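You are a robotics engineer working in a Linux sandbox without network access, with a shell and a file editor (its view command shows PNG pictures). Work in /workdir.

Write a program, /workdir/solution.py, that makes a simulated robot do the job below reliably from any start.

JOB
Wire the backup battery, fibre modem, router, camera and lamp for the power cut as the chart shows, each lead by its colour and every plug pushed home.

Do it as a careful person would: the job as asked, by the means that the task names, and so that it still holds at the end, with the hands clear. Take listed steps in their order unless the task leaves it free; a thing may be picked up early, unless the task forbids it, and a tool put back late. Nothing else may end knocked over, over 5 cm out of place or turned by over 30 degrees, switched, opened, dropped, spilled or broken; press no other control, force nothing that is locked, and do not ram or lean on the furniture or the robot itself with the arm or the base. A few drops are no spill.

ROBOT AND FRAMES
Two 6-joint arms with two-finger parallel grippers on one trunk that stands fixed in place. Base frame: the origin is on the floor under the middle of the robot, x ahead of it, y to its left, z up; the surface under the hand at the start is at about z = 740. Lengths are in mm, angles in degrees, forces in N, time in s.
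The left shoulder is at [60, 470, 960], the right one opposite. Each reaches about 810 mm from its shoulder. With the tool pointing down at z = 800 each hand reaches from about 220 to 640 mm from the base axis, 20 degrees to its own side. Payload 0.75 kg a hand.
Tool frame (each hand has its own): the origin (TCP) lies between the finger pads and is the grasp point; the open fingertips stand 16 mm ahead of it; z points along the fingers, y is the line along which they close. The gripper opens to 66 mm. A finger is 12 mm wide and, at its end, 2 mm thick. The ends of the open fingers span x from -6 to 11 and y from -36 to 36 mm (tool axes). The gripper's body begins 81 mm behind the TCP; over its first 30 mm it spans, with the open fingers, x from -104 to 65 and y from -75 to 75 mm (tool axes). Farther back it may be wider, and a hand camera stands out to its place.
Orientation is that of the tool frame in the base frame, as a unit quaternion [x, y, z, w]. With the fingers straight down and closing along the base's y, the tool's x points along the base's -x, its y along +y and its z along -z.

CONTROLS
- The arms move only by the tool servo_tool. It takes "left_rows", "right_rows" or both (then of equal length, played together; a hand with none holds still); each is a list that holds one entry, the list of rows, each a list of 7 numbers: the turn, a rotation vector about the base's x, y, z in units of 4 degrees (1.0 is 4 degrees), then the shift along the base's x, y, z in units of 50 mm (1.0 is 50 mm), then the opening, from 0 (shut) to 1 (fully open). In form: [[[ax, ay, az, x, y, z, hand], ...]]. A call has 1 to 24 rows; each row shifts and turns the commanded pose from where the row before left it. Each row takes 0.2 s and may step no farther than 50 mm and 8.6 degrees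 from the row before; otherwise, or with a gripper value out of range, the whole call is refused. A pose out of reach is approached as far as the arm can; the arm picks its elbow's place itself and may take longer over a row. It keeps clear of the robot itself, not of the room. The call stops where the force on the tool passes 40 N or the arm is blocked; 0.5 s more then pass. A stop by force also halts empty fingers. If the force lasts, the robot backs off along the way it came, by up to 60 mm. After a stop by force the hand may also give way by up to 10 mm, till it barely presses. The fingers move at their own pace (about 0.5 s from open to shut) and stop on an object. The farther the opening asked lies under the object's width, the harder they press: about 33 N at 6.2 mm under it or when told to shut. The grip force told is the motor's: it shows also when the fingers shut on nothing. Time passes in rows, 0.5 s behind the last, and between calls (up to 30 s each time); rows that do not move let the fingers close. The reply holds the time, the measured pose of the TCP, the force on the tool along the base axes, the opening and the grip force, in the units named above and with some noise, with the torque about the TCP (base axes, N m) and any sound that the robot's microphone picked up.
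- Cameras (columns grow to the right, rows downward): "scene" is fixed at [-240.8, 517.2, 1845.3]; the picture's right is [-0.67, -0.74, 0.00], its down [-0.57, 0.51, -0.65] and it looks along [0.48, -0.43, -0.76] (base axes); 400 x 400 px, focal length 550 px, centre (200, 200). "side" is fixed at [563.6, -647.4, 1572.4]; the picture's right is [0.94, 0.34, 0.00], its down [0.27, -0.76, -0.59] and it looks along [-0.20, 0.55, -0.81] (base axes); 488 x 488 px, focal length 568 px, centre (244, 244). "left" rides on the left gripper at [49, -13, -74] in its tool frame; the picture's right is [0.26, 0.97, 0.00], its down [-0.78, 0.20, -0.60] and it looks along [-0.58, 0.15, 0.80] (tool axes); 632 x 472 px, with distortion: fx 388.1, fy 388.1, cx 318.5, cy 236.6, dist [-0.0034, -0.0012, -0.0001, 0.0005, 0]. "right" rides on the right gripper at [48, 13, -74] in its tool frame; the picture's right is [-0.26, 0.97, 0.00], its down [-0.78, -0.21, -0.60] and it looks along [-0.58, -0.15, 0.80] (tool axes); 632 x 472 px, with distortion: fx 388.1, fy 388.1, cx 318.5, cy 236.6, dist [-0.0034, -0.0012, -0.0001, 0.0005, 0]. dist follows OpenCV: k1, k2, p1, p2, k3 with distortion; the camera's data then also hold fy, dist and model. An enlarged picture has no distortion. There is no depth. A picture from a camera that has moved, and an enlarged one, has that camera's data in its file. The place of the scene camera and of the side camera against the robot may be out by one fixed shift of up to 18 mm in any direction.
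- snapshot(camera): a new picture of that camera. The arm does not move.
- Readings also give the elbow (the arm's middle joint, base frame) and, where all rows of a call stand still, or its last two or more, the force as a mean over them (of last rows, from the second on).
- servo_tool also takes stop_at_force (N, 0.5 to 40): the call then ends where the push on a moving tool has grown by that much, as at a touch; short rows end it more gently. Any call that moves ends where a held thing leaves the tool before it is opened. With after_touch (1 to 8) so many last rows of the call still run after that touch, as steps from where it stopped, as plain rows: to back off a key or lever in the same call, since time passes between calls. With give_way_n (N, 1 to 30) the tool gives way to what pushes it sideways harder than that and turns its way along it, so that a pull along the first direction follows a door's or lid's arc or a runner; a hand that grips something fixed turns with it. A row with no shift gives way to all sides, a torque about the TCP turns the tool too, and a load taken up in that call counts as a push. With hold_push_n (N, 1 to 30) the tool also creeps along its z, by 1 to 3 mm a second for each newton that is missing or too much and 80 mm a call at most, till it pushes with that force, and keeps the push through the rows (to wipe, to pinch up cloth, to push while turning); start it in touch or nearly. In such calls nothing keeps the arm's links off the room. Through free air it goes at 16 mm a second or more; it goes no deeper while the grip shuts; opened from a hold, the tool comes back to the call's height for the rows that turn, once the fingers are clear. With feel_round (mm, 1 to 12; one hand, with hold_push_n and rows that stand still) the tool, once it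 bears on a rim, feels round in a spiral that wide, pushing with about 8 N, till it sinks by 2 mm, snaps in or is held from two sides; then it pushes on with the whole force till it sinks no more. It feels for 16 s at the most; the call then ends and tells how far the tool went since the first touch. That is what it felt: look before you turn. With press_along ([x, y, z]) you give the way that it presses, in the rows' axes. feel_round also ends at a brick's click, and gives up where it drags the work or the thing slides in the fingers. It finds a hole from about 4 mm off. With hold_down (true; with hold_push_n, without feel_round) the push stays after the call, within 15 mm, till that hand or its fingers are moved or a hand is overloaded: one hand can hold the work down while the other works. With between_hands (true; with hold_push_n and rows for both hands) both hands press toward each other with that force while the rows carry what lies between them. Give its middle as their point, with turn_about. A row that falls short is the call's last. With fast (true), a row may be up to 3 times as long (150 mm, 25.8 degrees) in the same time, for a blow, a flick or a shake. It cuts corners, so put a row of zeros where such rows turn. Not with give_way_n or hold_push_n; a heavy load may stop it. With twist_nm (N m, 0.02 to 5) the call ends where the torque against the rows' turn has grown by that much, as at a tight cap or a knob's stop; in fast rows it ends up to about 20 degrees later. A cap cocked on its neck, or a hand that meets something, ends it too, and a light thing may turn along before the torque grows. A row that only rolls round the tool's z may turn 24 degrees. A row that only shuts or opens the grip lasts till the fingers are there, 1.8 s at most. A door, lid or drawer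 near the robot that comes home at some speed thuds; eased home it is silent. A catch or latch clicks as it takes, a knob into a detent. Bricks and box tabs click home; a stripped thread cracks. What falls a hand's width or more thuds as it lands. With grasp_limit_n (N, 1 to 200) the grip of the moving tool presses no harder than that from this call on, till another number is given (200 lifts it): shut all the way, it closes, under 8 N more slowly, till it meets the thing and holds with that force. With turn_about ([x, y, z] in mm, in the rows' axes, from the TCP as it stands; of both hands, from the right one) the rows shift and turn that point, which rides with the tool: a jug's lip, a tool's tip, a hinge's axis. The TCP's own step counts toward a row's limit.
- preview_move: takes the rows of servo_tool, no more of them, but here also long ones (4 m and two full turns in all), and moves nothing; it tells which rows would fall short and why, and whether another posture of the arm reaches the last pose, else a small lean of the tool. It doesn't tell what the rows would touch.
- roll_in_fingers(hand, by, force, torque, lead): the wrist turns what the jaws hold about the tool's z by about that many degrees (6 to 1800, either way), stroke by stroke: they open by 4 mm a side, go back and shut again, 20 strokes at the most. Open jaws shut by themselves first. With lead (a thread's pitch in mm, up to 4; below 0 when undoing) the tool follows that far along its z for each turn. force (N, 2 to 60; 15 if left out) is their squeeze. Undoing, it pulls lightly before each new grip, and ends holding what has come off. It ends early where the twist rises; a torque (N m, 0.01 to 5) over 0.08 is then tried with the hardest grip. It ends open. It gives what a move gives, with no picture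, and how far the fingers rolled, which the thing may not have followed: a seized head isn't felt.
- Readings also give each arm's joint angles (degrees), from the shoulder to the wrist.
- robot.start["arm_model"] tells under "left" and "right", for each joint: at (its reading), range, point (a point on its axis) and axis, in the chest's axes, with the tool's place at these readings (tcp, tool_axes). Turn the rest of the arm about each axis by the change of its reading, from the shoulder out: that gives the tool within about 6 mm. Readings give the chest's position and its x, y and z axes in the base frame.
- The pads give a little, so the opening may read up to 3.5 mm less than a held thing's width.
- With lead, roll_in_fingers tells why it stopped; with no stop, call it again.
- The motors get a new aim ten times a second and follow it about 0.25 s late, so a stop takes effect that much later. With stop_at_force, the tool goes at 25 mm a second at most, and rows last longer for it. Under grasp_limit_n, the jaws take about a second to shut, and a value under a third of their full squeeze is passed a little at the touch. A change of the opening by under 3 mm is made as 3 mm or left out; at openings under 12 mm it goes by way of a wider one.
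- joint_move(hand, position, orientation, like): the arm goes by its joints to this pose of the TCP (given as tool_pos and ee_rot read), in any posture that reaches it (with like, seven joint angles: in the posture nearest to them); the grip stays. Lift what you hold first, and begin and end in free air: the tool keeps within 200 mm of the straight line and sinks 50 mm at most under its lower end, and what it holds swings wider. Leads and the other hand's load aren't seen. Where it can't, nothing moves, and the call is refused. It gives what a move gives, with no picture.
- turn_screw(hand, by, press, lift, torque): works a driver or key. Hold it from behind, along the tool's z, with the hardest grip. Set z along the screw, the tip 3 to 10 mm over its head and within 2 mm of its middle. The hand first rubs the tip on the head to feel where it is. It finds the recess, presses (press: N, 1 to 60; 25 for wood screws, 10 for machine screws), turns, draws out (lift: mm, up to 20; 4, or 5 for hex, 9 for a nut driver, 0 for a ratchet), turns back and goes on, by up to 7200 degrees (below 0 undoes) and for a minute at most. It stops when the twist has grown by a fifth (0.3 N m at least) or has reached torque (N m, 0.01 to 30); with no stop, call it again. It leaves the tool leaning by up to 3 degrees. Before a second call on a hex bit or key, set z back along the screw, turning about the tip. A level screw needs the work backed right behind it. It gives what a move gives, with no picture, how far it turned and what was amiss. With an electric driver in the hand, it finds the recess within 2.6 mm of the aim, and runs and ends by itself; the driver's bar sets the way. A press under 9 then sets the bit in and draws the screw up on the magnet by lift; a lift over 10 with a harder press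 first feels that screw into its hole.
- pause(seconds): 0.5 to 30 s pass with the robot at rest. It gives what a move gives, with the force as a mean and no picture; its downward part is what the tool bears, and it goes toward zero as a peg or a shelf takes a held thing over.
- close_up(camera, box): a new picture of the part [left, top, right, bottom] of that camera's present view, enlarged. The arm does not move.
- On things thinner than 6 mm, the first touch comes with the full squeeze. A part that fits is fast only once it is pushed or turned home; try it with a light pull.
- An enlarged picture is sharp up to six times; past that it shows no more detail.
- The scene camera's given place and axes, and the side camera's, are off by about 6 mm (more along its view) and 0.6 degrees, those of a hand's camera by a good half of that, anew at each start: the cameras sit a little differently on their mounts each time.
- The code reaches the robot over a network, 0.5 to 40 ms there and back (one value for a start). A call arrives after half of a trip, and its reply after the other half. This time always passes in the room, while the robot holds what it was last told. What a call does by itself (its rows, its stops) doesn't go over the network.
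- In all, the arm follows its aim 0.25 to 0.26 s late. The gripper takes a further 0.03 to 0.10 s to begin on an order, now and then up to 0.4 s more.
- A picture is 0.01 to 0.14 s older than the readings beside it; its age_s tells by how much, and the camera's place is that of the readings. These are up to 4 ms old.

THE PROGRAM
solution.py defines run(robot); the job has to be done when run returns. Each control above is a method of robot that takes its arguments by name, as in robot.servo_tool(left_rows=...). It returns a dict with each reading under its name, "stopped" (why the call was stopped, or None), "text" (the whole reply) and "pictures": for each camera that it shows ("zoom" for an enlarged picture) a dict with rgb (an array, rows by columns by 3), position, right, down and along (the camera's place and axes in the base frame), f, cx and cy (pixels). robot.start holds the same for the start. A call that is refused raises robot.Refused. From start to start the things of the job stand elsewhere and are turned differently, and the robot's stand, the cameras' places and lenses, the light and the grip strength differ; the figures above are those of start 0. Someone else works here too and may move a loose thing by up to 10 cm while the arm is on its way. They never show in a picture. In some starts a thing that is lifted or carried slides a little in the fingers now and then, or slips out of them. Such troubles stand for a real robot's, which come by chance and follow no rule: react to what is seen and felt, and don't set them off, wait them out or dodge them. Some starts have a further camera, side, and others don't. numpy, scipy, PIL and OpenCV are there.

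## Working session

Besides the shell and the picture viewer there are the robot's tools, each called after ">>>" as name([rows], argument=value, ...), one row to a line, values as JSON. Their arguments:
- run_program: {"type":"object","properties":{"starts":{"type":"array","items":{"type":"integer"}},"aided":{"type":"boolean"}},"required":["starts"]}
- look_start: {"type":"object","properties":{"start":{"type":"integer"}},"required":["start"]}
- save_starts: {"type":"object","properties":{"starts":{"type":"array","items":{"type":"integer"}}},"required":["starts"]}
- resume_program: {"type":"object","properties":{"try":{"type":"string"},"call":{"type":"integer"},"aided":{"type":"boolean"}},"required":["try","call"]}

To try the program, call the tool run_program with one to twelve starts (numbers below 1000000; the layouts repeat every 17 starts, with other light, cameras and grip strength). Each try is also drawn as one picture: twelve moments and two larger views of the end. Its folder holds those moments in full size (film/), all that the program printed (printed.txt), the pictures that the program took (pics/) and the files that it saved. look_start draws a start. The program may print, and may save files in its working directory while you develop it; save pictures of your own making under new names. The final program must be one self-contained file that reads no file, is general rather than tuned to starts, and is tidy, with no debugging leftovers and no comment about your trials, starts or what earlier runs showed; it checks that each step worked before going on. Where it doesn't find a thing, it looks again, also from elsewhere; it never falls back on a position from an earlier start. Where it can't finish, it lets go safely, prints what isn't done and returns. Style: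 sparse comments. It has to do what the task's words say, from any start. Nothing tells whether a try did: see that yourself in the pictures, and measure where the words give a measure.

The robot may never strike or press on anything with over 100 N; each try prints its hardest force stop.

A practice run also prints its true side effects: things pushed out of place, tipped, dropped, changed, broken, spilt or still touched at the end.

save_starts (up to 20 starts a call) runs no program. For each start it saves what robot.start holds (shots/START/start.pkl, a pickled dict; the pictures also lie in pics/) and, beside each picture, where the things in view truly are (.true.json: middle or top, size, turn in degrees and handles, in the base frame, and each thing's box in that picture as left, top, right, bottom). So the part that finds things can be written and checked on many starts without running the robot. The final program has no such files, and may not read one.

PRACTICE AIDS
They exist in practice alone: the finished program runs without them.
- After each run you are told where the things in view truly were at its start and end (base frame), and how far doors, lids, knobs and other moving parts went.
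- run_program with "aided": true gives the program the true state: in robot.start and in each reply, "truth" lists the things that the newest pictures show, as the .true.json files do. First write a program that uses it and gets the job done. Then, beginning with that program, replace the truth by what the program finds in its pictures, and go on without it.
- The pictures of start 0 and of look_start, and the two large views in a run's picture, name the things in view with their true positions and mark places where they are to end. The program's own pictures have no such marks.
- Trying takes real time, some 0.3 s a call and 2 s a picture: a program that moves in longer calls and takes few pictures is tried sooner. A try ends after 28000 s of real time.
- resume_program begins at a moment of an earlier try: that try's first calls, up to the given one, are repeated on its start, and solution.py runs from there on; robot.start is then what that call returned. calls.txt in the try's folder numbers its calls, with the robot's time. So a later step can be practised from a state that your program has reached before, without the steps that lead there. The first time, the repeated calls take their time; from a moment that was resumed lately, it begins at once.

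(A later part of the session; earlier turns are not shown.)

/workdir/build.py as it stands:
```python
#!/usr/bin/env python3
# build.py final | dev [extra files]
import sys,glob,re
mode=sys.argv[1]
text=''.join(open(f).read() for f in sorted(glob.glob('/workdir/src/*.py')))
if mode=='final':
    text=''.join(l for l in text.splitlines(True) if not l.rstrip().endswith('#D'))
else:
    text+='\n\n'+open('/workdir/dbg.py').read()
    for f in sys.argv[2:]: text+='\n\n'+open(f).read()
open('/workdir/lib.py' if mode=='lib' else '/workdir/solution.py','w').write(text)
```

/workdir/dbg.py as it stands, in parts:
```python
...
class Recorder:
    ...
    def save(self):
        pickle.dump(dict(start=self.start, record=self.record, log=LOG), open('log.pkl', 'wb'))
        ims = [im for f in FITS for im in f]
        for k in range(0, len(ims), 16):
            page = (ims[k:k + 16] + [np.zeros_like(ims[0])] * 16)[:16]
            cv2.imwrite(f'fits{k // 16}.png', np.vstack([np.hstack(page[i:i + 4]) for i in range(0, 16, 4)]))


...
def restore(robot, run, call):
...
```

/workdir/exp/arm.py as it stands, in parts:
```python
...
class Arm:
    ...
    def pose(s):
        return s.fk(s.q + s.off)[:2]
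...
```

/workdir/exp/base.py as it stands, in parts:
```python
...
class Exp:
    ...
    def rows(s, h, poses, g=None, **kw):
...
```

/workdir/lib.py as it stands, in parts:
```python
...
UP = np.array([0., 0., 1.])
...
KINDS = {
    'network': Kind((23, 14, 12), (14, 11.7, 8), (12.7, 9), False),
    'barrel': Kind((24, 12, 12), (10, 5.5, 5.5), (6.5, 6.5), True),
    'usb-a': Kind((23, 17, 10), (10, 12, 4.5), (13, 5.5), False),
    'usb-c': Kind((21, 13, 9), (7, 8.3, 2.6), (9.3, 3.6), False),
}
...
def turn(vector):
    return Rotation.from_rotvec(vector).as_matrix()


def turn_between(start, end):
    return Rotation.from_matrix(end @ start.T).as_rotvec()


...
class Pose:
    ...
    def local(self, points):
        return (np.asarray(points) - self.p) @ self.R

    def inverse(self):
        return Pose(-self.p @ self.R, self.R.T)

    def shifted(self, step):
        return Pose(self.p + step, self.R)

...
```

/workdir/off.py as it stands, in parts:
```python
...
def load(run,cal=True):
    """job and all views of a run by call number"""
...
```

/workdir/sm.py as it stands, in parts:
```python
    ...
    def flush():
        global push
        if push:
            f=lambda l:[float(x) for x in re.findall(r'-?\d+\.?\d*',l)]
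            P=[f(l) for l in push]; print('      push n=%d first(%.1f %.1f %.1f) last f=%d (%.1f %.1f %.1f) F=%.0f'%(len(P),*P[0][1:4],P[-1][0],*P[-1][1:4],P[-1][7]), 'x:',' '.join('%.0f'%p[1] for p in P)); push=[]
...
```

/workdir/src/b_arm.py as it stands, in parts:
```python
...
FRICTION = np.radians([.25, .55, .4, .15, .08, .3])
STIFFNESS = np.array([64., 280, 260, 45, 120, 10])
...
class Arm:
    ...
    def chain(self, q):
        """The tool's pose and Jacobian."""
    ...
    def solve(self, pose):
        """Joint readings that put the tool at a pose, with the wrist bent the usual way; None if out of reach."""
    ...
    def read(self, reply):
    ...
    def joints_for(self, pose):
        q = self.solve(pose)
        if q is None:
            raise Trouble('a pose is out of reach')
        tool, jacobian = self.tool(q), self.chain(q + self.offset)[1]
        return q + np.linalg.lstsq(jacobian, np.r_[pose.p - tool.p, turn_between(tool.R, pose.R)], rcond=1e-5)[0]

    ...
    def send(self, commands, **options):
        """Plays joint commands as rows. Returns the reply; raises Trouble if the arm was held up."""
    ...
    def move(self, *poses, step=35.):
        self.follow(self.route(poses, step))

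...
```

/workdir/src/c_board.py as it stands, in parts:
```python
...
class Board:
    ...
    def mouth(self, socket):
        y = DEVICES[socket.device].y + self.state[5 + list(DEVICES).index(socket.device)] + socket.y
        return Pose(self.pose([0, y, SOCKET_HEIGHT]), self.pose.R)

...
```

```bash
cd /workdir && cat > exp/r5.py <<'EOF'
def creep(a, pose, tolerance, point, weights=(1, 1, 1), tries=30, verbose=True):
    goal = a.joints_for(pose)
    reach = np.maximum(np.linalg.norm(a.chain(goal)[1][:3], axis=0), 40)
    trace = []
    for k in range(tries):
        tool, error = a.tool(), goal - a.q
        miss = np.linalg.norm((tool(point) - pose(point)) * weights)
        trace.append(miss)
        if miss < tolerance and np.linalg.norm(turn_between(tool.R, pose.R)) < .015:
            break
        way = np.sign(error) * (abs(error) * reach > .12)
        slack = np.maximum(FRICTION - way * (a.command - a.q - a.sag), 0)
        step = way * (.6 * abs(error) + np.maximum(.4 * slack, np.minimum(.25 / reach, abs(error))))
        before = a.q
        a.send([a.command + step / 2, a.command + step, a.command + step])
        moved = (a.q - before) * way > np.maximum(.1 / reach, .3 * abs(step))
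        a.sag = np.where(moved, a.command - a.q - way * FRICTION, a.sag)
        if verbose: print('     ', (goal - a.q) * reach, step * reach, (a.q - before) * reach)
    print('   creep', np.array(trace))


def run(robot):
    import traceback
    robot = Recorder(robot); sys.stdout = open('dbg.txt', 'w', buffering=1)
    try:
        job, m = restore(robot, '012_start8', 413); a = m['arm']; mouth, in_hand, socket = m['mouth'], m['in_hand'], m['socket']
        length, axis = KINDS[socket.kind].tip[0], mouth.R[:, 0]
        tip, home = in_hand([length, 0, 0]), mouth @ in_hand.inverse()
        gate = a.tool(); print(mouth.p, np.degrees(a.q))
        for trial in range(5):
            a.move(home.shifted(-axis * (length + 25)), step=20)
            creep(a, home.shifted(-axis * (length + 6)), .3, tip, (.3, 1, 1), verbose=trial < 1)
            for d in (4.5, 3, 1.5):
                goal = a.joints_for(home.shifted(-axis * (length + d)))
                step = goal - a.q
                a.send([a.command + step / 2, a.command + step, a.command + step])
                print('   step', mouth.local(a.tool()(tip)), a.force)
            a.move(home.shifted(-axis * (length + 25)), gate)
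        a.move(home.shifted(-axis * (length + 25)), step=20)
        creep(a, home.shifted(-axis * (length + 2)), .3, tip, (.3, 1, 1), verbose=False)
        c0 = a.command.copy(); print('cmd-q', np.degrees(a.command - a.q))
        Z = [0, 0, 0, 0, 0, 0, 0]
        r = robot.servo_tool(right_rows=[[Z] * 24], hold_push_n=30, press_along=axis.tolist()); a.read(r)
        print([l for l in r['text'].split('\n') if not l.startswith(('left', 'chest'))]); print(mouth.local(a.tool()(tip)), a.force)
        for k in range(3):
            r = robot.servo_tool(right_rows=[[Z] * 3]); a.read(r); print(mouth.local(a.tool()(tip)), a.force, r['stopped'])
    except Exception:
        print(traceback.format_exc())
    finally:
        robot.save(); sys.stdout.flush()
EOF
./build.py dev exp/r5.py
```

```text
(no output)
```

>>> resume_program(try="012_start8", call=413)

```text
start 8: the program ran to its end; ended at 804 s after 134 calls; force stops 1, the hardest at 40 N; side effects: wj red lead b is still touched; picture: runs/014_start8/film.png
truly, at the start (base frame, mm): yellow lead middle [427.0, 127.0, 743.0]; yellow plug middle [428.0, 312.0, 746.0], turned -1.0 degrees; yellow plug middle [424.0, -58.0, 746.0], turned 179.0 degrees; white lead middle [403.0, -219.0, 744.0]; white plug middle [394.0, -17.0, 745.0], turned 1.0 degrees; white plug middle [415.0, -419.0, 744.0], turned -176.0 degrees; black lead middle [367.0, -3.0, 744.0]; black plug middle [324.0, 195.0, 746.0], turned 6.0 degrees; black plug middle [418.0, -199.0, 746.0], turned -169.0 degrees; green lead middle [295.0, -200.0, 743.0]; green plug middle [317.0, 25.0, 745.0], turned -6.0 degrees; green plug middle [273.0, -424.0, 744.0], turned 174.0 degrees; red lead middle [337.0, -40.0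, 743.0]; red plug middle [380.0, 204.0, 746.0], turned -8.0 degrees; red plug middle [304.0, -286.0, 746.0], turned 170.0 degrees; blue lead middle [262.0, 33.0, 743.0]
truly, at the end (base frame, mm): yellow lead middle [387.0, 228.0, 762.0]; yellow plug middle [479.0, 298.0, 780.0], turned -91.0 degrees; yellow plug middle [479.0, 161.0, 780.0], turned -89.0 degrees; white lead middle [380.0, -196.0, 760.0]; white plug middle [477.0, -108.0, 780.0], turned -90.0 degrees; white plug middle [477.0, -283.0, 780.0], turned -90.0 degrees; black lead middle [380.0, 25.0, 760.0]; black plug middle [477.0, 115.0, 780.0], turned -90.0 degrees; black plug middle [478.0, -62.0, 780.0], turned -90.0 degrees; green lead middle [291.0, -200.0, 743.0]; green plug middle [308.0, 25.0, 745.0], turned -10.0 degrees; green plug middle [272.0, -424.0, 744.0], turned 174.0 degrees; red lead middle [360.0, 55.0, 750.0]; red plug middle [393.0, 268.0, 746.0], turned -18.0 degrees; red plug middle [473.0, -15.0, 778.0], turned -91.0 degrees; blue lead middle [262.0, 33.0, 743.0]
```

```bash
cd /workdir && cut -c1-1200 runs/014_start8/dbg.txt
```

```text
[488.08 -15.85 777.32] [ 59.71  46.46  70.32 -23.57  52.27  73.72]
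      [ -8.05   9.86 -15.63   2.05   1.61  -0.63] [-10.05  14.55 -19.8    2.07   1.77  -1.37] [ -8.29  13.97 -16.95   0.84   0.92  -1.23]
      [-3.48  4.7  -7.18  0.38  0.82  0.02] [-5.08  6.16 -9.63  1.48  1.21 -0.63] [-4.57  5.16 -8.45  1.67  0.79 -0.66]
      [-1.49  1.48 -1.86 -0.31 -0.59  0.15] [-2.34  3.07 -4.56  0.48  0.74  0.  ] [-1.99  3.22 -5.32  0.7   1.41 -0.13]
      [ 0.1   0.97 -1.01 -0.28  0.4  -0.  ] [-1.14  1.14 -1.37 -0.53 -0.6   0.24] [-1.59  0.51 -0.85 -0.04 -0.99  0.15]
   creep [5.68 2.65 1.32 0.69 0.17]
   step [-4.23  0.19  0.26] [ -7.9 -10.    1.6]
   step [-2.55 -0.41 -0.66] [ -8.2 -10.1   1.2]
   step [-1.71 -0.72 -0.2 ] [-8.  -8.8  1.9]
   creep [7.25 2.56 1.45 1.36 1.07 1.32 1.19 3.23 2.47 2.31 1.18 1.04 0.96 0.96 0.87 0.98 0.84 0.94 1.34 0.64 1.21 1.06 2.08 0.42 3.3  1.67 1.77 2.4  3.26 1.33]
   step [-5.48  1.75  1.18] [-5.2 -6.6  0.8]
   step [-2.53  1.33  5.56] [-6.7 -9.7  2.6]
   step [-1.17 -0.68  1.06] [ -7.3 -10.8   2.9]
   creep [6.99 2.92 1.25 0.77 1.43 0.27]
   step [-4.46 -0.45  0.51] [ 2.   2.8 -0.3]
   step [-4.58 -0.94  0.48] [-4.  -4.8  1.1]
   step [-0.85 -0.1   2.82] [-8.  -9.2  2.3]
   creep [8.14 2.69 1.13 0.88 0.71 3.47 1.17 2.17 1.23 1.4  1.6  2.01 2.56 2.7  1.66 0.47 0.44 0.33 0.79 0.81 1.47 1.3  1.76 1.51 0.37 1.54 0.93 0.58 0.5  1.22]
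   step [-6.3   0.84 -0.14] [-0.6 -0.7 -2.7]
   step [-3.93  0.85  1.7 ] [-5.1 -5.5 -0.6]
   step [-1.15  2.27  5.88] [-6.9 -8.1  1. ]
   creep [6.35 2.65 1.9  0.85 1.23 0.48 0.75 1.58 2.03 0.31 1.81 1.1  1.4  2.57 0.9  2.29 1.6  0.43 1.79 1.14 2.39 1.67 0.43 1.34 1.21 0.62 0.9  1.53 0.51 1.47]
   step [-6.28  1.51  0.05] [0.9 2.4 1. ]
   step [-4.   -1.42  1.18] [-7.7 -9.6  1.5]
   step [-1.72 -0.58  0.12] [-8.  -9.5  2.4]
   creep [8.27 3.2  1.29 0.73 0.42 0.17]
cmd-q [-0.34  1.22 -3.12  0.57  1.48 -0.62]
['clock: 800.2', 'right_tool_pos: [471.4, -20.1, 788.6]', 'right_ee_rot: [0.019, 0.982, -0.01, 0.189]', 'right_wrist_force: [6.0, 10.1, 2.7]', 'right_mean force: [-15.77, -15.84, 6.34]', 'right_moment: [-0.15, 0.12, -0.13]', 'right_gripper_width: 10.7', 'right_grasp_force: 32.5', 'right_joint angles: [53.4, 56.9, 0.0, 52.6, -21.2, 60.2, 64.6]', 'right_elbow: [228.9, -242.0, 1074.0]', "right joints allow a turn about the tool's z of: [110.0, -240.0]", 'stops so far: 1, the hardest at 40 N', 'stopped in row 7 (right hand): the force on the tool passed its limit at 40 N (the readings are from after the stop); the commanded pose is now the measured one']
[ 6.07  0.77 -4.02] [-15.77 -15.84   6.34]
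[ 6.1   0.7  -3.98] [5.62 8.71 2.34] None
[ 6.1   0.7  -3.98] [5.32 8.16 1.88] None
[ 6.09  0.78 -3.98] [4.97 7.48 1.49] None
```

```bash
cd /workdir && cat > an4.py <<'EOF'
import pickle,sys,numpy as np
np.set_printoptions(precision=2,suppress=True,linewidth=200,formatter={'float':lambda x:'%6.2f'%x})
L=pickle.load(open(f'runs/{sys.argv[1]}/log.pkl','rb'))
reach=np.array([630,620,500,200,260,40.])
rec={r[0]:r for r in L['record']}
log=L['log']; a,b=int(sys.argv[2]),int(sys.argv[3])
for p,c in zip(log[a:b],log[a+1:b+1]):
    r=rec[c[1]]; rows=np.array(r[2][c[2]+'_rows'][0]); d=np.array(r[3][c[2]+'_tool_pos'])-rec[p[1]][3][c[2]+'_tool_pos']
    print(c[1],'dcmd',((c[3]-p[3])*reach)[:5],'dq',((c[4]-p[4])*reach)[:5],'rows',rows[:,3:6].sum(0)*50,'moved',d,'%.2f'%(r[3]['clock']-rec[p[1]][3]['clock']))
EOF
python3 an4.py 014_start8 11 46
```

```text
426 dcmd [ -2.43   4.51  -6.33   0.74   1.40] dq [ -2.34   5.11  -9.44   1.01   2.96] rows [  2.32  -0.20  -0.66] moved [  2.70   0.30   0.50] 1.10
427 dcmd [ -1.03   1.44  -0.66  -0.59  -1.03] dq [ -0.86   1.04  -0.43  -0.53  -1.37] rows [  1.44  -0.14  -0.66] moved [  1.30   0.20  -0.40] 1.20
428 dcmd [ -0.51   0.82  -0.33   0.56   0.41] dq [ -0.22   0.34  -0.43   0.02  -0.50] rows [ -0.15  -0.44  -0.80] moved [  0.40   0.40   0.00] 1.10
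429 dcmd [ -0.31   0.61   2.92   0.35   0.75] dq [ -1.91   1.74   0.06   0.84  -0.38] rows [ -1.35  -2.15  -2.70] moved [  0.60  -1.10  -1.90] 1.10
430 dcmd [  3.23  -5.44   1.74  -0.79   0.97] dq [  0.13  -0.02   1.77   0.08   1.15] rows [ -1.80   1.46   4.25] moved [ -1.10  -1.60  -1.30] 1.20
431 dcmd [  1.91  -3.26  -3.76  -0.73   0.00] dq [  0.04  -0.42  -2.04  -0.58   1.68] rows [  0.91   3.47   5.84] moved [  0.70  -0.20   1.70] 1.10
432 dcmd [  1.19  -1.87   3.05   0.00  -1.38] dq [  0.10  -0.20   0.05  -0.20  -0.10] rows [ -1.23   0.66   0.01] moved [  0.10   0.10   0.20] 1.10
433 dcmd [  1.13  -1.08   1.82   0.00  -1.32] dq [  1.58   0.38   1.12  -0.13  -2.82] rows [ -0.91   1.00   0.04] moved [ -0.70   2.30  -0.70] 1.20
434 dcmd [ -2.28  -0.78  -3.24   0.41   1.03] dq [  0.25  -1.13   1.17   0.26   0.66] rows [  2.29  -0.33   2.62] moved [ -0.80  -0.60   0.20] 1.10
435 dcmd [ -1.42   4.91  -2.18   0.00   0.63] dq [  0.03   0.07  -0.44   0.21   0.30] rows [  0.86  -1.33  -3.44] moved [ -0.10   0.10   0.10] 1.10
436 dcmd [ -0.86   2.93  -1.22  -0.50   0.35] dq [  0.06   0.52  -1.29  -1.42   1.22] rows [  0.83  -1.00  -1.95] moved [  1.00  -0.70   0.60] 1.10
437 dcmd [ -0.55  -3.11  -0.29   1.11  -0.93] dq [ -0.21   0.37  -0.37  -0.12  -2.26] rows [  0.47   1.46   3.01] moved [  0.90   1.50   0.20] 1.20
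438 dcmd [ -0.42  -1.94   2.91   1.07   1.08] dq [ -0.19  -0.51   0.60   2.16   0.56] rows [ -1.44  -1.64  -0.50] moved [ -1.60   0.00  -0.60] 1.10
439 dcmd [  0.00  -1.06  -1.17  -0.96   0.74] dq [ -0.11  -0.12   0.07   0.09   0.36] rows [  0.99  -0.07   1.98] moved [ -0.10  -0.30   0.00] 1.10
440 dcmd [  0.00   0.00  -0.72  -0.90   0.53] dq [  0.28  -0.47   0.57  -2.00   0.70] rows [  0.71  -0.34   0.67] moved [  0.80  -1.20   0.60] 1.20
441 dcmd [ -0.38   4.24  -0.91   1.03  -0.54] dq [ -0.26   0.10  -0.34   0.71   0.89] rows [ -0.59   0.04  -3.77] moved [ -0.40  -0.40  -0.20] 1.10
442 dcmd [  0.00   2.53  -0.71   0.49  -1.08] dq [ -0.13   0.30  -3.02   1.83   0.64] rows [ -0.16   0.73  -1.99] moved [ -0.30   1.50   1.00] 1.10
443 dcmd [  2.24   0.00   4.17  -1.34  -1.46] dq [  0.05  -0.27   2.05  -2.21  -3.05] rows [ -1.71   0.00  -2.13] moved [  1.60   0.50   0.00] 1.10
444 dcmd [  0.00   1.51   0.40   0.83   1.02] dq [  0.17   0.16   2.31   0.65  -0.34] rows [ -1.23  -0.95  -2.11] moved [ -1.30  -0.60  -1.80] 1.20
445 dcmd [  0.00   0.00  -4.03   0.00   1.22] dq [ -0.41  -0.20   0.63   0.81   1.23] rows [  1.03   1.09   2.46] moved [ -0.80  -1.20  -0.60] 1.10
446 dcmd [  1.38   0.91  -2.54  -0.78   0.42] dq [  0.29   0.63  -3.89  -0.15   1.81] rows [  0.15   1.35   0.95] moved [  0.70   0.70   1.70] 1.10
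447 dcmd [  0.00  -4.95   3.51  -0.69  -1.26] dq [  0.05  -0.10  -2.40  -2.44  -1.62] rows [  0.38   0.02   2.91] moved [  2.90   1.60   2.60] 1.20
448 dcmd [  0.00  -2.95   2.59   1.51   0.00] dq [ -0.01   0.16  -0.22   2.29   2.30] rows [ -1.47  -0.11   0.72] moved [ -2.10  -0.80  -1.00] 1.10
449 dcmd [  0.00  -1.80   2.57  -0.71  -1.67] dq [  0.09  -0.27   1.92   0.10  -2.46] rows [  0.35   0.07   0.51] moved [ -0.10   0.90  -0.70] 1.10
450 dcmd [  0.00   0.00   1.42  -0.66   0.43] dq [ -0.18  -0.06   6.10  -1.93  -1.49] rows [ -0.15  -1.20  -0.79] moved [ -0.30  -2.70  -3.10] 1.20
451 dcmd [  0.00   0.00  -5.31   1.23   1.35] dq [  0.30  -0.45   0.84   0.22   1.04] rows [  0.58   2.00   2.93] moved [ -0.90  -0.80  -0.30] 1.10
452 dcmd [ -1.48   3.83  -3.36   0.99   0.73] dq [  0.10   0.27  -4.52   2.28   1.98] rows [  0.75  -0.32  -1.93] moved [ -0.60   1.60   1.70] 1.10
453 dcmd [ -0.91   0.00  -0.60  -1.10  -1.11] dq [ -0.28  -0.43   0.16  -1.12  -1.91] rows [  1.93   0.10   0.89] moved [  1.50   0.80   0.90] 1.10
454 dcmd [ -1.43   2.59  -4.00   0.28   1.12] dq [ -0.66   0.37  -2.82   1.25  -0.11] rows [  1.49  -0.26  -0.14] moved [  0.60   1.40   1.10] 1.20
455 dcmd [ -2.19   4.29  -4.52  -0.65   1.76] dq [ -0.84  -0.10  -6.19  -1.42   3.39] rows [  2.40  -1.64  -1.26] moved [  2.80  -0.30   4.10] 1.10
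456 dcmd [ -2.77   6.47  -1.71   1.08  -1.08] dq [ -3.31   5.35  -1.91   1.22  -0.27] rows [  1.16  -1.23  -5.38] moved [  1.40  -1.80  -4.30] 1.10
457 dcmd [ 68.42 -83.85  93.09   2.15  -7.85] dq [ 64.73 -63.43  82.40   1.55  -8.12] rows [-68.67  17.71  20.24] moved [-64.60  15.50   8.10] 1.50
458 dcmd [-47.08  46.07 -39.94  -7.48   0.60] dq [-45.27  27.82 -30.16  -7.41  -0.77] rows [ 46.49 -18.64 -15.72] moved [ 44.20 -17.30  -4.70] 1.40
459 dcmd [ -9.07  18.57 -25.49   3.29   4.21] dq [ -8.73  16.69 -22.63   3.19   3.46] rows [  9.09   1.06  -2.90] moved [  8.60   1.00  -2.80] 1.10
460 dcmd [ -3.83   8.56 -11.91   1.26   2.14] dq [ -2.72   7.71 -10.26   0.98   0.86] rows [  4.06   0.44  -1.20] moved [  3.50   1.50  -1.20] 1.10
```

```bash
cd /workdir && cat > exp/r6.py <<'EOF'
def run(robot):
    import traceback
    robot = Recorder(robot); sys.stdout = open('dbg.txt', 'w', buffering=1)
    try:
        job, m = restore(robot, '012_start8', 413); a = m['arm']; mouth, in_hand, socket = m['mouth'], m['in_hand'], m['socket']
        home = mouth @ in_hand.inverse(); axis = mouth.R[:, 0]; out = {}
        for name, size, n, kw in (('plain .5', .5, 1, {}), ('stop .5', .5, 1, dict(stop_at_force=35)), ('plain .1x5', .1, 5, {}), ('plain 1.5', 1.5, 1, {}), ('stop 1.5', 1.5, 1, dict(stop_at_force=35))):
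            a.move(home.shifted(-axis * 100 + UP * 10)); a.move(home.shifted(-axis * 70 + UP * 10), step=10)
            D = []
            for k in range(36):
                T = a.chain(a.command)[0].shifted(axis * size * n)
                q = a.command.copy()
                for _ in range(3):
                    t, J = a.chain(q); q = q + np.linalg.solve(J, np.r_[T.p - t.p, turn_between(t.R, T.R)])
                r = robot.servo_tool(right_rows=[[[0, 0, 0, *(axis * size / 50).tolist(), 0]] * n + [[0] * 7]], **kw); a.read(r); a.command = q
                t, J = a.chain(a.q)
                D.append(np.r_[np.degrees(a.command), np.degrees(a.q), J.T @ np.r_[a.force / 1000, r['right_moment']], t.p - T.p, np.degrees(turn_between(T.R, t.R))])
            out[name] = np.array(D)
        pickle.dump(out, open('ramp.pkl', 'wb'))
    except Exception:
        print(traceback.format_exc())
    finally:
        robot.save(); sys.stdout.flush()
EOF
./build.py dev exp/r6.py; python3 -c "import matplotlib; print(matplotlib.__version__)"
```

```text
Traceback (most recent call last):
  File "<string>", line 1, in <module>
    import matplotlib; print(matplotlib.__version__)
    ^^^^^^^^^^^^^^^^^
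ModuleNotFoundError: No module named 'matplotlib'
```

>>> resume_program(try="012_start8", call=413)

```text
start 8: the program ran to its end; ended at 859 s after 190 calls; force stops 0; side effects: wj red lead b is still touched; picture: runs/015_start8/film.png
truly, at the start (base frame, mm): yellow lead middle [427.0, 127.0, 743.0]; yellow plug middle [428.0, 312.0, 746.0], turned -1.0 degrees; yellow plug middle [424.0, -58.0, 746.0], turned 179.0 degrees; white lead middle [403.0, -219.0, 744.0]; white plug middle [394.0, -17.0, 745.0], turned 1.0 degrees; white plug middle [415.0, -419.0, 744.0], turned -176.0 degrees; black lead middle [367.0, -3.0, 744.0]; black plug middle [324.0, 195.0, 746.0], turned 6.0 degrees; black plug middle [418.0, -199.0, 746.0], turned -169.0 degrees; green lead middle [295.0, -200.0, 743.0]; green plug middle [317.0, 25.0, 745.0], turned -6.0 degrees; green plug middle [273.0, -424.0, 744.0], turned 174.0 degrees; red lead middle [337.0, -40.0, 743.0]; red plug middle [380.0, 204.0, 746.0], turned -8.0 degrees; red plug middle [304.0, -286.0, 746.0], turned 170.0 degrees; blue lead middle [262.0, 33.0, 743.0]
truly, at the end (base frame, mm): yellow lead middle [387.0, 228.0, 762.0]; yellow plug middle [479.0, 298.0, 780.0], turned -91.0 degrees; yellow plug middle [479.0, 161.0, 780.0], turned -89.0 degrees; white lead middle [380.0, -196.0, 760.0]; white plug middle [477.0, -108.0, 780.0], turned -90.0 degrees; white plug middle [477.0, -283.0, 780.0], turned -90.0 degrees; black lead middle [380.0, 25.0, 760.0]; black plug middle [477.0, 115.0, 780.0], turned -90.0 degrees; black plug middle [478.0, -62.0, 780.0], turned -90.0 degrees; green lead middle [293.0, -201.0, 743.0]; green plug middle [312.0, 25.0, 745.0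], turned -11.0 degrees; green plug middle [272.0, -424.0, 744.0], turned 174.0 degrees; red lead middle [358.0, 56.0, 758.0]; red plug middle [392.0, 270.0, 746.0], turned -16.0 degrees; red plug middle [462.0, -15.0, 793.0], turned -91.0 degrees; blue lead middle [262.0, 33.0, 743.0]
```

```bash
cd /workdir && cat > pl.py <<'EOF'
import cv2,numpy as np
COL=[(255,0,0),(0,150,0),(0,0,255),(200,0,200),(0,160,200),(0,0,0)]
def plot(series,title='',w=330,h=200,lim=None,x=None):
    im=np.full((h,w,3),255,'u1'); S=[np.asarray(s,float) for s in series]
    lo,hi=lim or (min(s.min() for s in S),max(s.max() for s in S)); hi=max(hi,lo+1e-9)
    Y=lambda v:h-8-(v-lo)/(hi-lo)*(h-28)
    if lo<0<hi: cv2.line(im,(0,int(Y(0))),(w,int(Y(0))),(200,200,200))
    for k,s in enumerate(S):
        X=np.linspace(5,w-5,len(s)) if x is None else 5+(w-10)*(np.asarray(x[k])-min(map(min,x)))/(max(map(max,x))-min(map(min,x)))
        P=np.c_[X,Y(s)]; cv2.polylines(im,[(P*8).astype('i4')],False,COL[k%6],1,cv2.LINE_AA,3)
    cv2.putText(im,f'{title} [{lo:.2f},{hi:.2f}]',(2,12),0,.4,(0,0,0)); cv2.rectangle(im,(0,0),(w-1,h-1),(180,180,180)); return im
EOF
python3 - <<'EOF'
import pickle,numpy as np,cv2
from pl import plot
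O=pickle.load(open('/workdir/runs/015_start8/ramp.pkl','rb')); rows=[]
for n,D in O.items():
    e=D[:,6:12]-D[:,:6]; e-=e.mean(0); t=D[:,12:18]-D[:,12:18].mean(0); p=D[:,18:21]-D[:,18:21].mean(0); r=D[:,21:24]-D[:,21:24].mean(0)
    rows.append(np.hstack([plot(e.T,n+' q-cmd',lim=(-1,1)),plot(t.T,'tau',lim=(-1.5,1.5)),plot(p.T,'pos',lim=(-4,4)),plot(r.T,'rot',lim=(-1,1))]))
cv2.imwrite('/workdir/v/ramp.png',np.vstack(rows))
EOF
```

```text
(no output)
```

View /workdir/v/ramp.png

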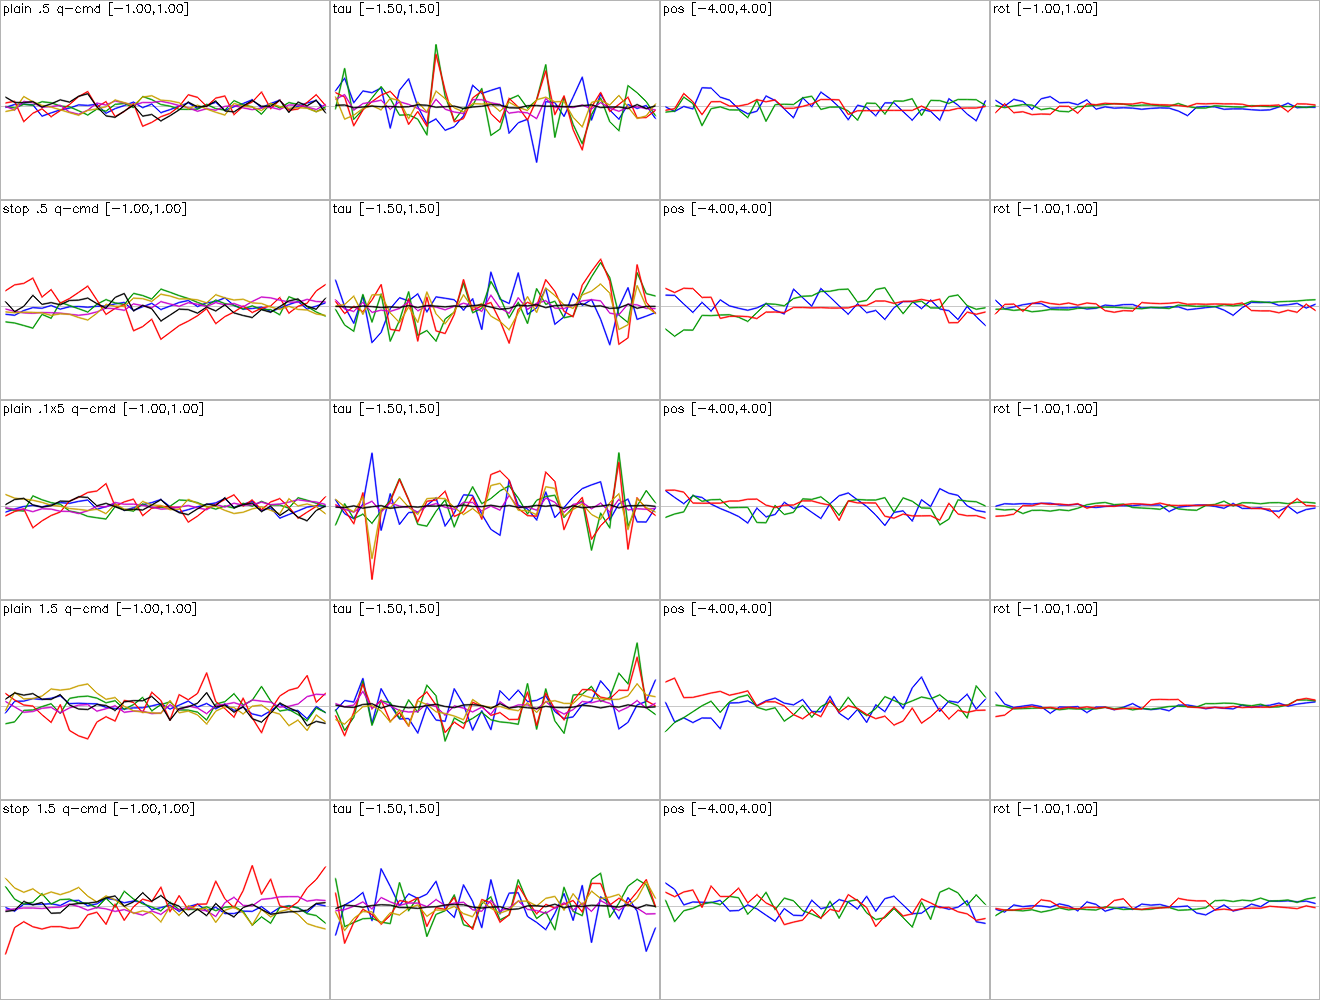

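```bash
cd /workdir && cat > exp/r6.py <<'EOF'
def run(robot):
    import traceback
    robot = Recorder(robot); sys.stdout = open('dbg.txt', 'w', buffering=1)
    try:
        job, m = restore(robot, '012_start8', 413); a = m['arm']; mouth, in_hand, socket = m['mouth'], m['in_hand'], m['socket']
        home = mouth @ in_hand.inverse(); axis = mouth.R[:, 0]; out = {}
        for name, size, rot, kw in (('x.15', .15, (0, 0, 0), {}), ('x.5 tiny', .5, (1e-4, 0, 0), {}), ('x.5 rx.05', .5, (.05, 0, 0), {}), ('x.5 ry.05', .5, (0, -.05, 0), {}), ('rx.05', 0, (.05, 0, 0), {})):
            a.move(home.shifted(-axis * 100 + UP * 10)); a.move(home.shifted(-axis * 70 + UP * 10), step=10)
            for k in range(3):
                r = robot.servo_tool(right_rows=[[[0, 0, 0, *(axis * 2 / 50).tolist(), 0]] * 2], **kw); a.read(r)
            T = a.chain(a.command)[0].shifted(axis * 12)
            D = []
            for k in range(40):
                T = Pose(T.p + axis * size, turn(np.radians(rot)) @ T.R)
                q = a.command.copy()
                for _ in range(4):
                    t, J = a.chain(q); q = q + np.linalg.solve(J, np.r_[T.p - t.p, turn_between(t.R, T.R)])
                r = robot.servo_tool(right_rows=[[[*(np.array(rot) / 4).tolist(), *(axis * size / 50).tolist(), 0]] + [[0] * 7]], **kw); a.read(r); a.command = q
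                t, J = a.chain(a.q)
                D.append(np.r_[np.degrees(a.command), np.degrees(a.q), J.T @ np.r_[a.force / 1000, r['right_moment']], t.p - T.p, np.degrees(turn_between(T.R, t.R))])
            out[name] = np.array(D)
        pickle.dump(out, open('ramp.pkl', 'wb'))
    except Exception:
        print(traceback.format_exc())
    finally:
        robot.save(); sys.stdout.flush()
EOF
./build.py dev exp/r6.py
cat > an5.py <<'EOF'
import pickle,numpy as np,cv2,sys
from pl import plot
O=pickle.load(open(f'/workdir/runs/{sys.argv[1]}/ramp.pkl','rb')); rows=[]
for n,D in O.items():
    e=D[:,6:12]-D[:,:6]; e-=e.mean(0); t=D[:,12:18]-D[:,12:18].mean(0); p=D[:,18:21]-D[:,18:21].mean(0); r=D[:,21:24]-D[:,21:24].mean(0)
    rows.append(np.hstack([plot(e.T,n+' q-cmd',lim=(-.7,.7),h=170,w=400),plot(p.T,'pos',lim=(-2.5,2.5),h=170,w=400),plot(r.T,'rot',lim=(-.7,.7),h=170,w=400)]))
cv2.imwrite('/workdir/v/ramp.png',np.vstack(rows))
EOF
```

```text
(no output)
```

>>> resume_program(try="012_start8", call=413)

```text
start 8: the program ran to its end; ended at 862 s after 225 calls; force stops 0; side effects: wj red lead b is still touched; picture: runs/016_start8/film.png
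truly, at the start (base frame, mm): yellow lead middle [427.0, 127.0, 743.0]; yellow plug middle [428.0, 312.0, 746.0], turned -1.0 degrees; yellow plug middle [424.0, -58.0, 746.0], turned 179.0 degrees; white lead middle [403.0, -219.0, 744.0]; white plug middle [394.0, -17.0, 745.0], turned 1.0 degrees; white plug middle [415.0, -419.0, 744.0], turned -176.0 degrees; black lead middle [367.0, -3.0, 744.0]; black plug middle [324.0, 195.0, 746.0], turned 6.0 degrees; black plug middle [418.0, -199.0, 746.0], turned -169.0 degrees; green lead middle [295.0, -200.0, 743.0]; green plug middle [317.0, 25.0, 745.0], turned -6.0 degrees; green plug middle [273.0, -424.0, 744.0], turned 174.0 degrees; red lead middle [337.0, -40.0, 743.0]; red plug middle [380.0, 204.0, 746.0], turned -8.0 degrees; red plug middle [304.0, -286.0, 746.0], turned 170.0 degrees; blue lead middle [262.0, 33.0, 743.0]
truly, at the end (base frame, mm): yellow lead middle [387.0, 228.0, 762.0]; yellow plug middle [479.0, 298.0, 780.0], turned -91.0 degrees; yellow plug middle [479.0, 161.0, 780.0], turned -89.0 degrees; white lead middle [380.0, -196.0, 760.0]; white plug middle [477.0, -108.0, 780.0], turned -90.0 degrees; white plug middle [477.0, -283.0, 780.0], turned -90.0 degrees; black lead middle [380.0, 25.0, 761.0]; black plug middle [477.0, 115.0, 780.0], turned -90.0 degrees; black plug middle [478.0, -62.0, 780.0], turned -90.0 degrees; green lead middle [290.0, -200.0, 743.0]; green plug middle [311.0, 25.0, 745.0], turned -15.0 degrees; green plug middle [273.0, -423.0, 744.0], turned 174.0 degrees; red lead middle [343.0, 54.0, 755.0]; red plug middle [390.0, 268.0, 746.0], turned -17.0 degrees; red plug middle [420.0, -14.0, 784.0], turned -90.0 degrees; blue lead middle [262.0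, 33.0, 743.0]
```

```bash
cd /workdir && python3 an5.py 016_start8
```

```text
(no output)
```

View /workdir/v/ramp.png

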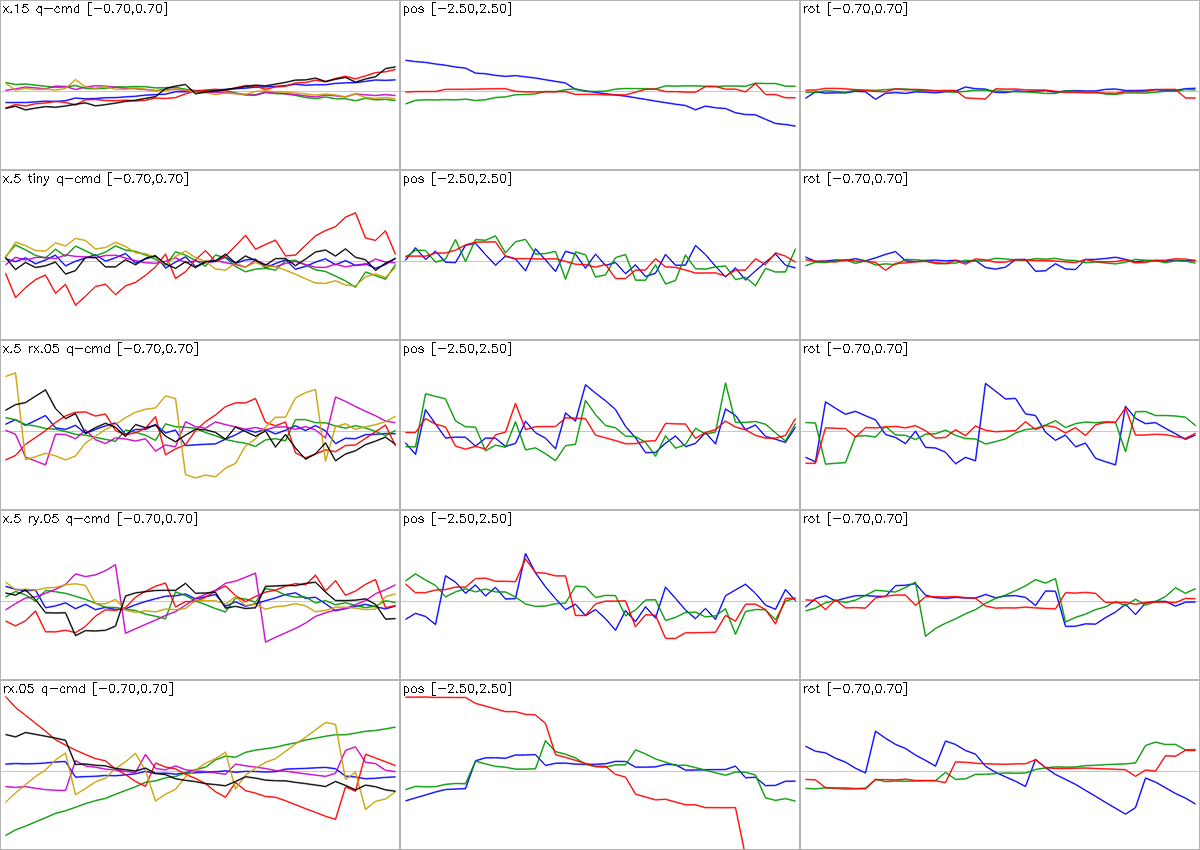

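```bash
cd /workdir && cat > exp/r5.py <<'EOF'
def nudge(a, step):
    goal, q = a.chain(a.command)[0].shifted(step), a.command
    for _ in range(4):
        tool, jacobian = a.chain(q)
        q = q + np.linalg.solve(jacobian, np.r_[goal.p - tool.p, turn_between(tool.R, goal.R)])
    return a.send([q, q])


def glide(a, target, axis, point, frame):
    trace = []
    for _ in range(20):
        error = target - a.tool()(point); along = error @ axis; across = error - along * axis
        trace.append(-frame.R.T @ error)
        if along < .5: break
        nudge(a, axis * min(along, max(1.5, along / 3)) + .7 * across)
    T = np.array(trace); print('   glide x', T[:, 0], '\n         y', T[:, 1], '\n         z', T[:, 2])


def lean(self, pose, direction, force, point, side=np.zeros(3), rows=None):
    q = self.joints_for(pose)
    tool, jacobian = self.chain(q + self.offset)
    f = direction * force + side
    torque = jacobian.T @ np.r_[f, np.cross(tool.R @ point, f)] / 1000
    rates = np.linalg.lstsq(jacobian, np.r_[direction, 0, 0, 0], rcond=1e-4)[0]
    return q + self.sag + FRICTION * np.tanh(rates / 3e-4) + torque / STIFFNESS


def run(robot):
    import traceback
    robot = Recorder(robot); sys.stdout = open('dbg.txt', 'w', buffering=1)
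    try:
        job, m = restore(robot, '012_start8', 413); a = m['arm']; mouth, in_hand, socket = m['mouth'], m['in_hand'], m['socket']
        length, axis = KINDS[socket.kind].tip[0], mouth.R[:, 0]
        tip, home = in_hand([length, 0, 0]), mouth @ in_hand.inverse()
        gate = a.tool()
        for trial in range(5):
            a.move(home.shifted(-axis * (length + 45)), step=20)
            a.move(home.shifted(-axis * (length + 22)), step=10)
            glide(a, mouth.p + axis * (-1.5 if trial < 4 else 1), axis, tip, mouth); print('   rot', np.degrees(turn_between(home.R, a.tool().R)), a.force)
            if trial < 4: a.move(home.shifted(-axis * (length + 25)), gate)
        base = a.force
        here = lambda: home.shifted(axis * mouth.local(a.tool()(in_hand.p))[0])
        a.sag = a.sag + a.command - lean(a, a.tool(), axis, 0, tip)
        def report(name, r): print(name, mouth.local(a.tool()(tip)) - [length, 0, 0], np.degrees(turn_between(home.R, a.tool().R)), a.force - base, 'gap %.0f' % np.linalg.norm(a.chain(a.command)[0].p - a.chain(a.q)[0].p), np.degrees(a.command - a.q)[0].round(1))
        for f, s in [(2, 0), (4, 0), (6, 0), (8, 0), (10, 0), (12, 0), (14, 0), (16, 0), (18, 2), (20, 4), (22, 6), (24, 8)]:
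            c = lean(a, here().shifted(axis), axis, f, tip, mouth.R[:, 1] * s)
            r = a.send([(a.command + c) / 2, c, c]); report(f'push {f} {s}', r)
            if 'snap' in r['text']: break
        for f in (20, 24, 28):
            c0 = lean(a, here(), axis, 8, tip); a.send([(a.command + c0) / 2, c0, c0]); report('rest', r)
            c = lean(a, here(), axis, f, tip)
            try:
                r = a.send([c, c, c0]); report(f'pulse {f}', r)
            except Trouble as e:
                print('stopped', f); break
    except Exception:
        print(traceback.format_exc())
    finally:
        robot.save(); sys.stdout.flush()
EOF
./build.py dev exp/r5.py
```

```text
(no output)
```

>>> resume_program(try="012_start8", call=413)

```text
start 8: the program ran to its end; ended at 714 s after 62 calls; force stops 0; side effects: wj red lead b is still touched; picture: runs/017_start8/film.png
truly, at the start (base frame, mm): yellow lead middle [427.0, 127.0, 743.0]; yellow plug middle [428.0, 312.0, 746.0], turned -1.0 degrees; yellow plug middle [424.0, -58.0, 746.0], turned 179.0 degrees; white lead middle [403.0, -219.0, 744.0]; white plug middle [394.0, -17.0, 745.0], turned 1.0 degrees; white plug middle [415.0, -419.0, 744.0], turned -176.0 degrees; black lead middle [367.0, -3.0, 744.0]; black plug middle [324.0, 195.0, 746.0], turned 6.0 degrees; black plug middle [418.0, -199.0, 746.0], turned -169.0 degrees; green lead middle [295.0, -200.0, 743.0]; green plug middle [317.0, 25.0, 745.0], turned -6.0 degrees; green plug middle [273.0, -424.0, 744.0], turned 174.0 degrees; red lead middle [337.0, -40.0, 743.0]; red plug middle [380.0, 204.0, 746.0], turned -8.0 degrees; red plug middle [304.0, -286.0, 746.0], turned 170.0 degrees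; blue lead middle [262.0, 33.0, 743.0]
truly, at the end (base frame, mm): yellow lead middle [387.0, 228.0, 762.0]; yellow plug middle [479.0, 298.0, 780.0], turned -91.0 degrees; yellow plug middle [479.0, 161.0, 780.0], turned -89.0 degrees; white lead middle [380.0, -196.0, 760.0]; white plug middle [477.0, -108.0, 780.0], turned -90.0 degrees; white plug middle [477.0, -283.0, 780.0], turned -90.0 degrees; black lead middle [381.0, 27.0, 761.0]; black plug middle [477.0, 115.0, 780.0], turned -91.0 degrees; black plug middle [478.0, -62.0, 780.0], turned -90.0 degrees; green lead middle [285.0, -200.0, 743.0]; green plug middle [292.0, 25.0, 745.0], turned -8.0 degrees; green plug middle [272.0, -424.0, 744.0], turned 174.0 degrees; red lead middle [353.0, 62.0, 751.0]; red plug middle [394.0, 270.0, 746.0], turned -22.0 degrees; red plug middle [478.0, -16.0, 780.0], turned -90.0 degrees; blue lead middle [262.0, 33.0, 743.0]
```

```bash
cd /workdir && cut -c1-300 runs/017_start8/dbg.txt
```

```text
   glide x [-22.86 -15.77 -10.94  -7.57  -5.68  -2.38  -1.57  -0.29] 
         y [-0.7   0.36  0.5   0.27  0.34  0.08 -0.33  0.04] 
         z [-0.71 -0.48  0.01 -0.45 -0.18  0.12  0.12 -0.29]
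   rot [-0.36  0.46  0.3 ] [ -7.5 -10.3   2.9]
   glide x [-22.36 -13.68 -10.26  -6.98  -4.57  -4.24  -0.75  -0.15] 
         y [ 0.8   0.27  0.93  0.97 -0.41 -0.3   0.47  0.18] 
         z [ 1.03 -0.03  0.6   0.19 -0.64 -0.56  0.34  0.25]
   rot [ 0.    0.19 -0.09] [ -7.1 -10.1   2. ]
   glide x [-19.21 -13.02  -8.78  -5.74  -3.87  -2.38  -0.53  -0.44] 
         y [ 1.4  -1.09  1.37  1.63  0.25 -0.34 -0.2  -0.21] 
         z [ 1.78 -0.35  0.86  0.24  0.26 -0.36 -0.39 -0.39]
   rot [ 0.35 -0.35 -0.04] [-6.4 -9.1  1.4]
   glide x [-20.83 -14.56 -10.18  -7.17  -4.48  -3.65  -1.73   0.05] 
         y [-0.53  0.05  1.43  0.74 -0.38  0.55  0.24 -0.41] 
         z [-0.04 -0.08 -0.75  0.12 -0.68 -0.21 -0.02  0.08]
   rot [-0.13  0.11  0.27] [ -7.6 -10.3   2.5]
   glide x [-24.88 -17.34 -12.31  -8.1   -5.43  -3.62  -2.8   -0.99   0.02] 
         y [-0.38 -0.15  0.97  0.55 -0.27 -0.09  0.79  0.5   0.49] 
         z [-0.14 -0.61 -0.06  0.13 -0.88 -0.91 -0.11  0.16  0.05]
   rot [-0.51  0.2   0.14] [ -9.6 -10.7   2.8]
push 2 0 [-7.59  0.83  0.08] [-0.17  0.25  0.21] [2.6 6.2 0.7] gap 15 -1.2
push 4 0 [-6.99  0.51 -0.14] [-0.11  0.27  0.12] [-2.2  3.1  0.3] gap 25 -2.0
push 6 0 [-6.2   0.65 -0.31] [-0.01  0.19  0.14] [-0.3  9.5  0.5] gap 34 -2.8
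push 8 0 [-5.7  0.6 -0.4] [0.04 0.19 0.12] [-8.7  0.5 -0.3] gap 43 -3.7
push 10 0 [-5.25  0.53 -0.46] [-0.07  0.1   0.23] [-5.5  7.7 -1.3] gap 53 -4.5
push 12 0 [-4.65  0.45 -0.35] [-0.26  0.11  0.43] [-9.9  5.5 -0.4] gap 62 -5.3
push 14 0 [-4.19  0.35 -0.44] [-0.14  0.07  0.24] [-10.    8.4   0.1] gap 72 -6.1
push 16 0 [-3.81  0.24 -0.56] [-0.27  0.1   0.2 ] [-14.    6.1  -1.8] gap 82 -7.0
push 18 2 [-3.22  0.38 -0.48] [-0.49  0.18  0.11] [-21.4  -2.6  -1.5] gap 83 -7.0
  NOTE 473 711.3 None ['heard: snap']
push 20 4 [ 0.37  0.32 -0.29] [ 0.07 -0.12  0.14] [-10.3   9.9  -3.6] gap 82 -6.7
rest [ 0.61  0.33 -0.07] [ 0.   -0.14  0.09] [-2.9  9.3  0.1] gap 43 -3.7
  NOTE 475 713.8 stopped in row 5 (right hand): the arm was blocked; the commanded pose is now the measured one ['stopped in row 5 (right hand): the arm was blocked; the commanded pose is now the measured one']
stopped 20
```

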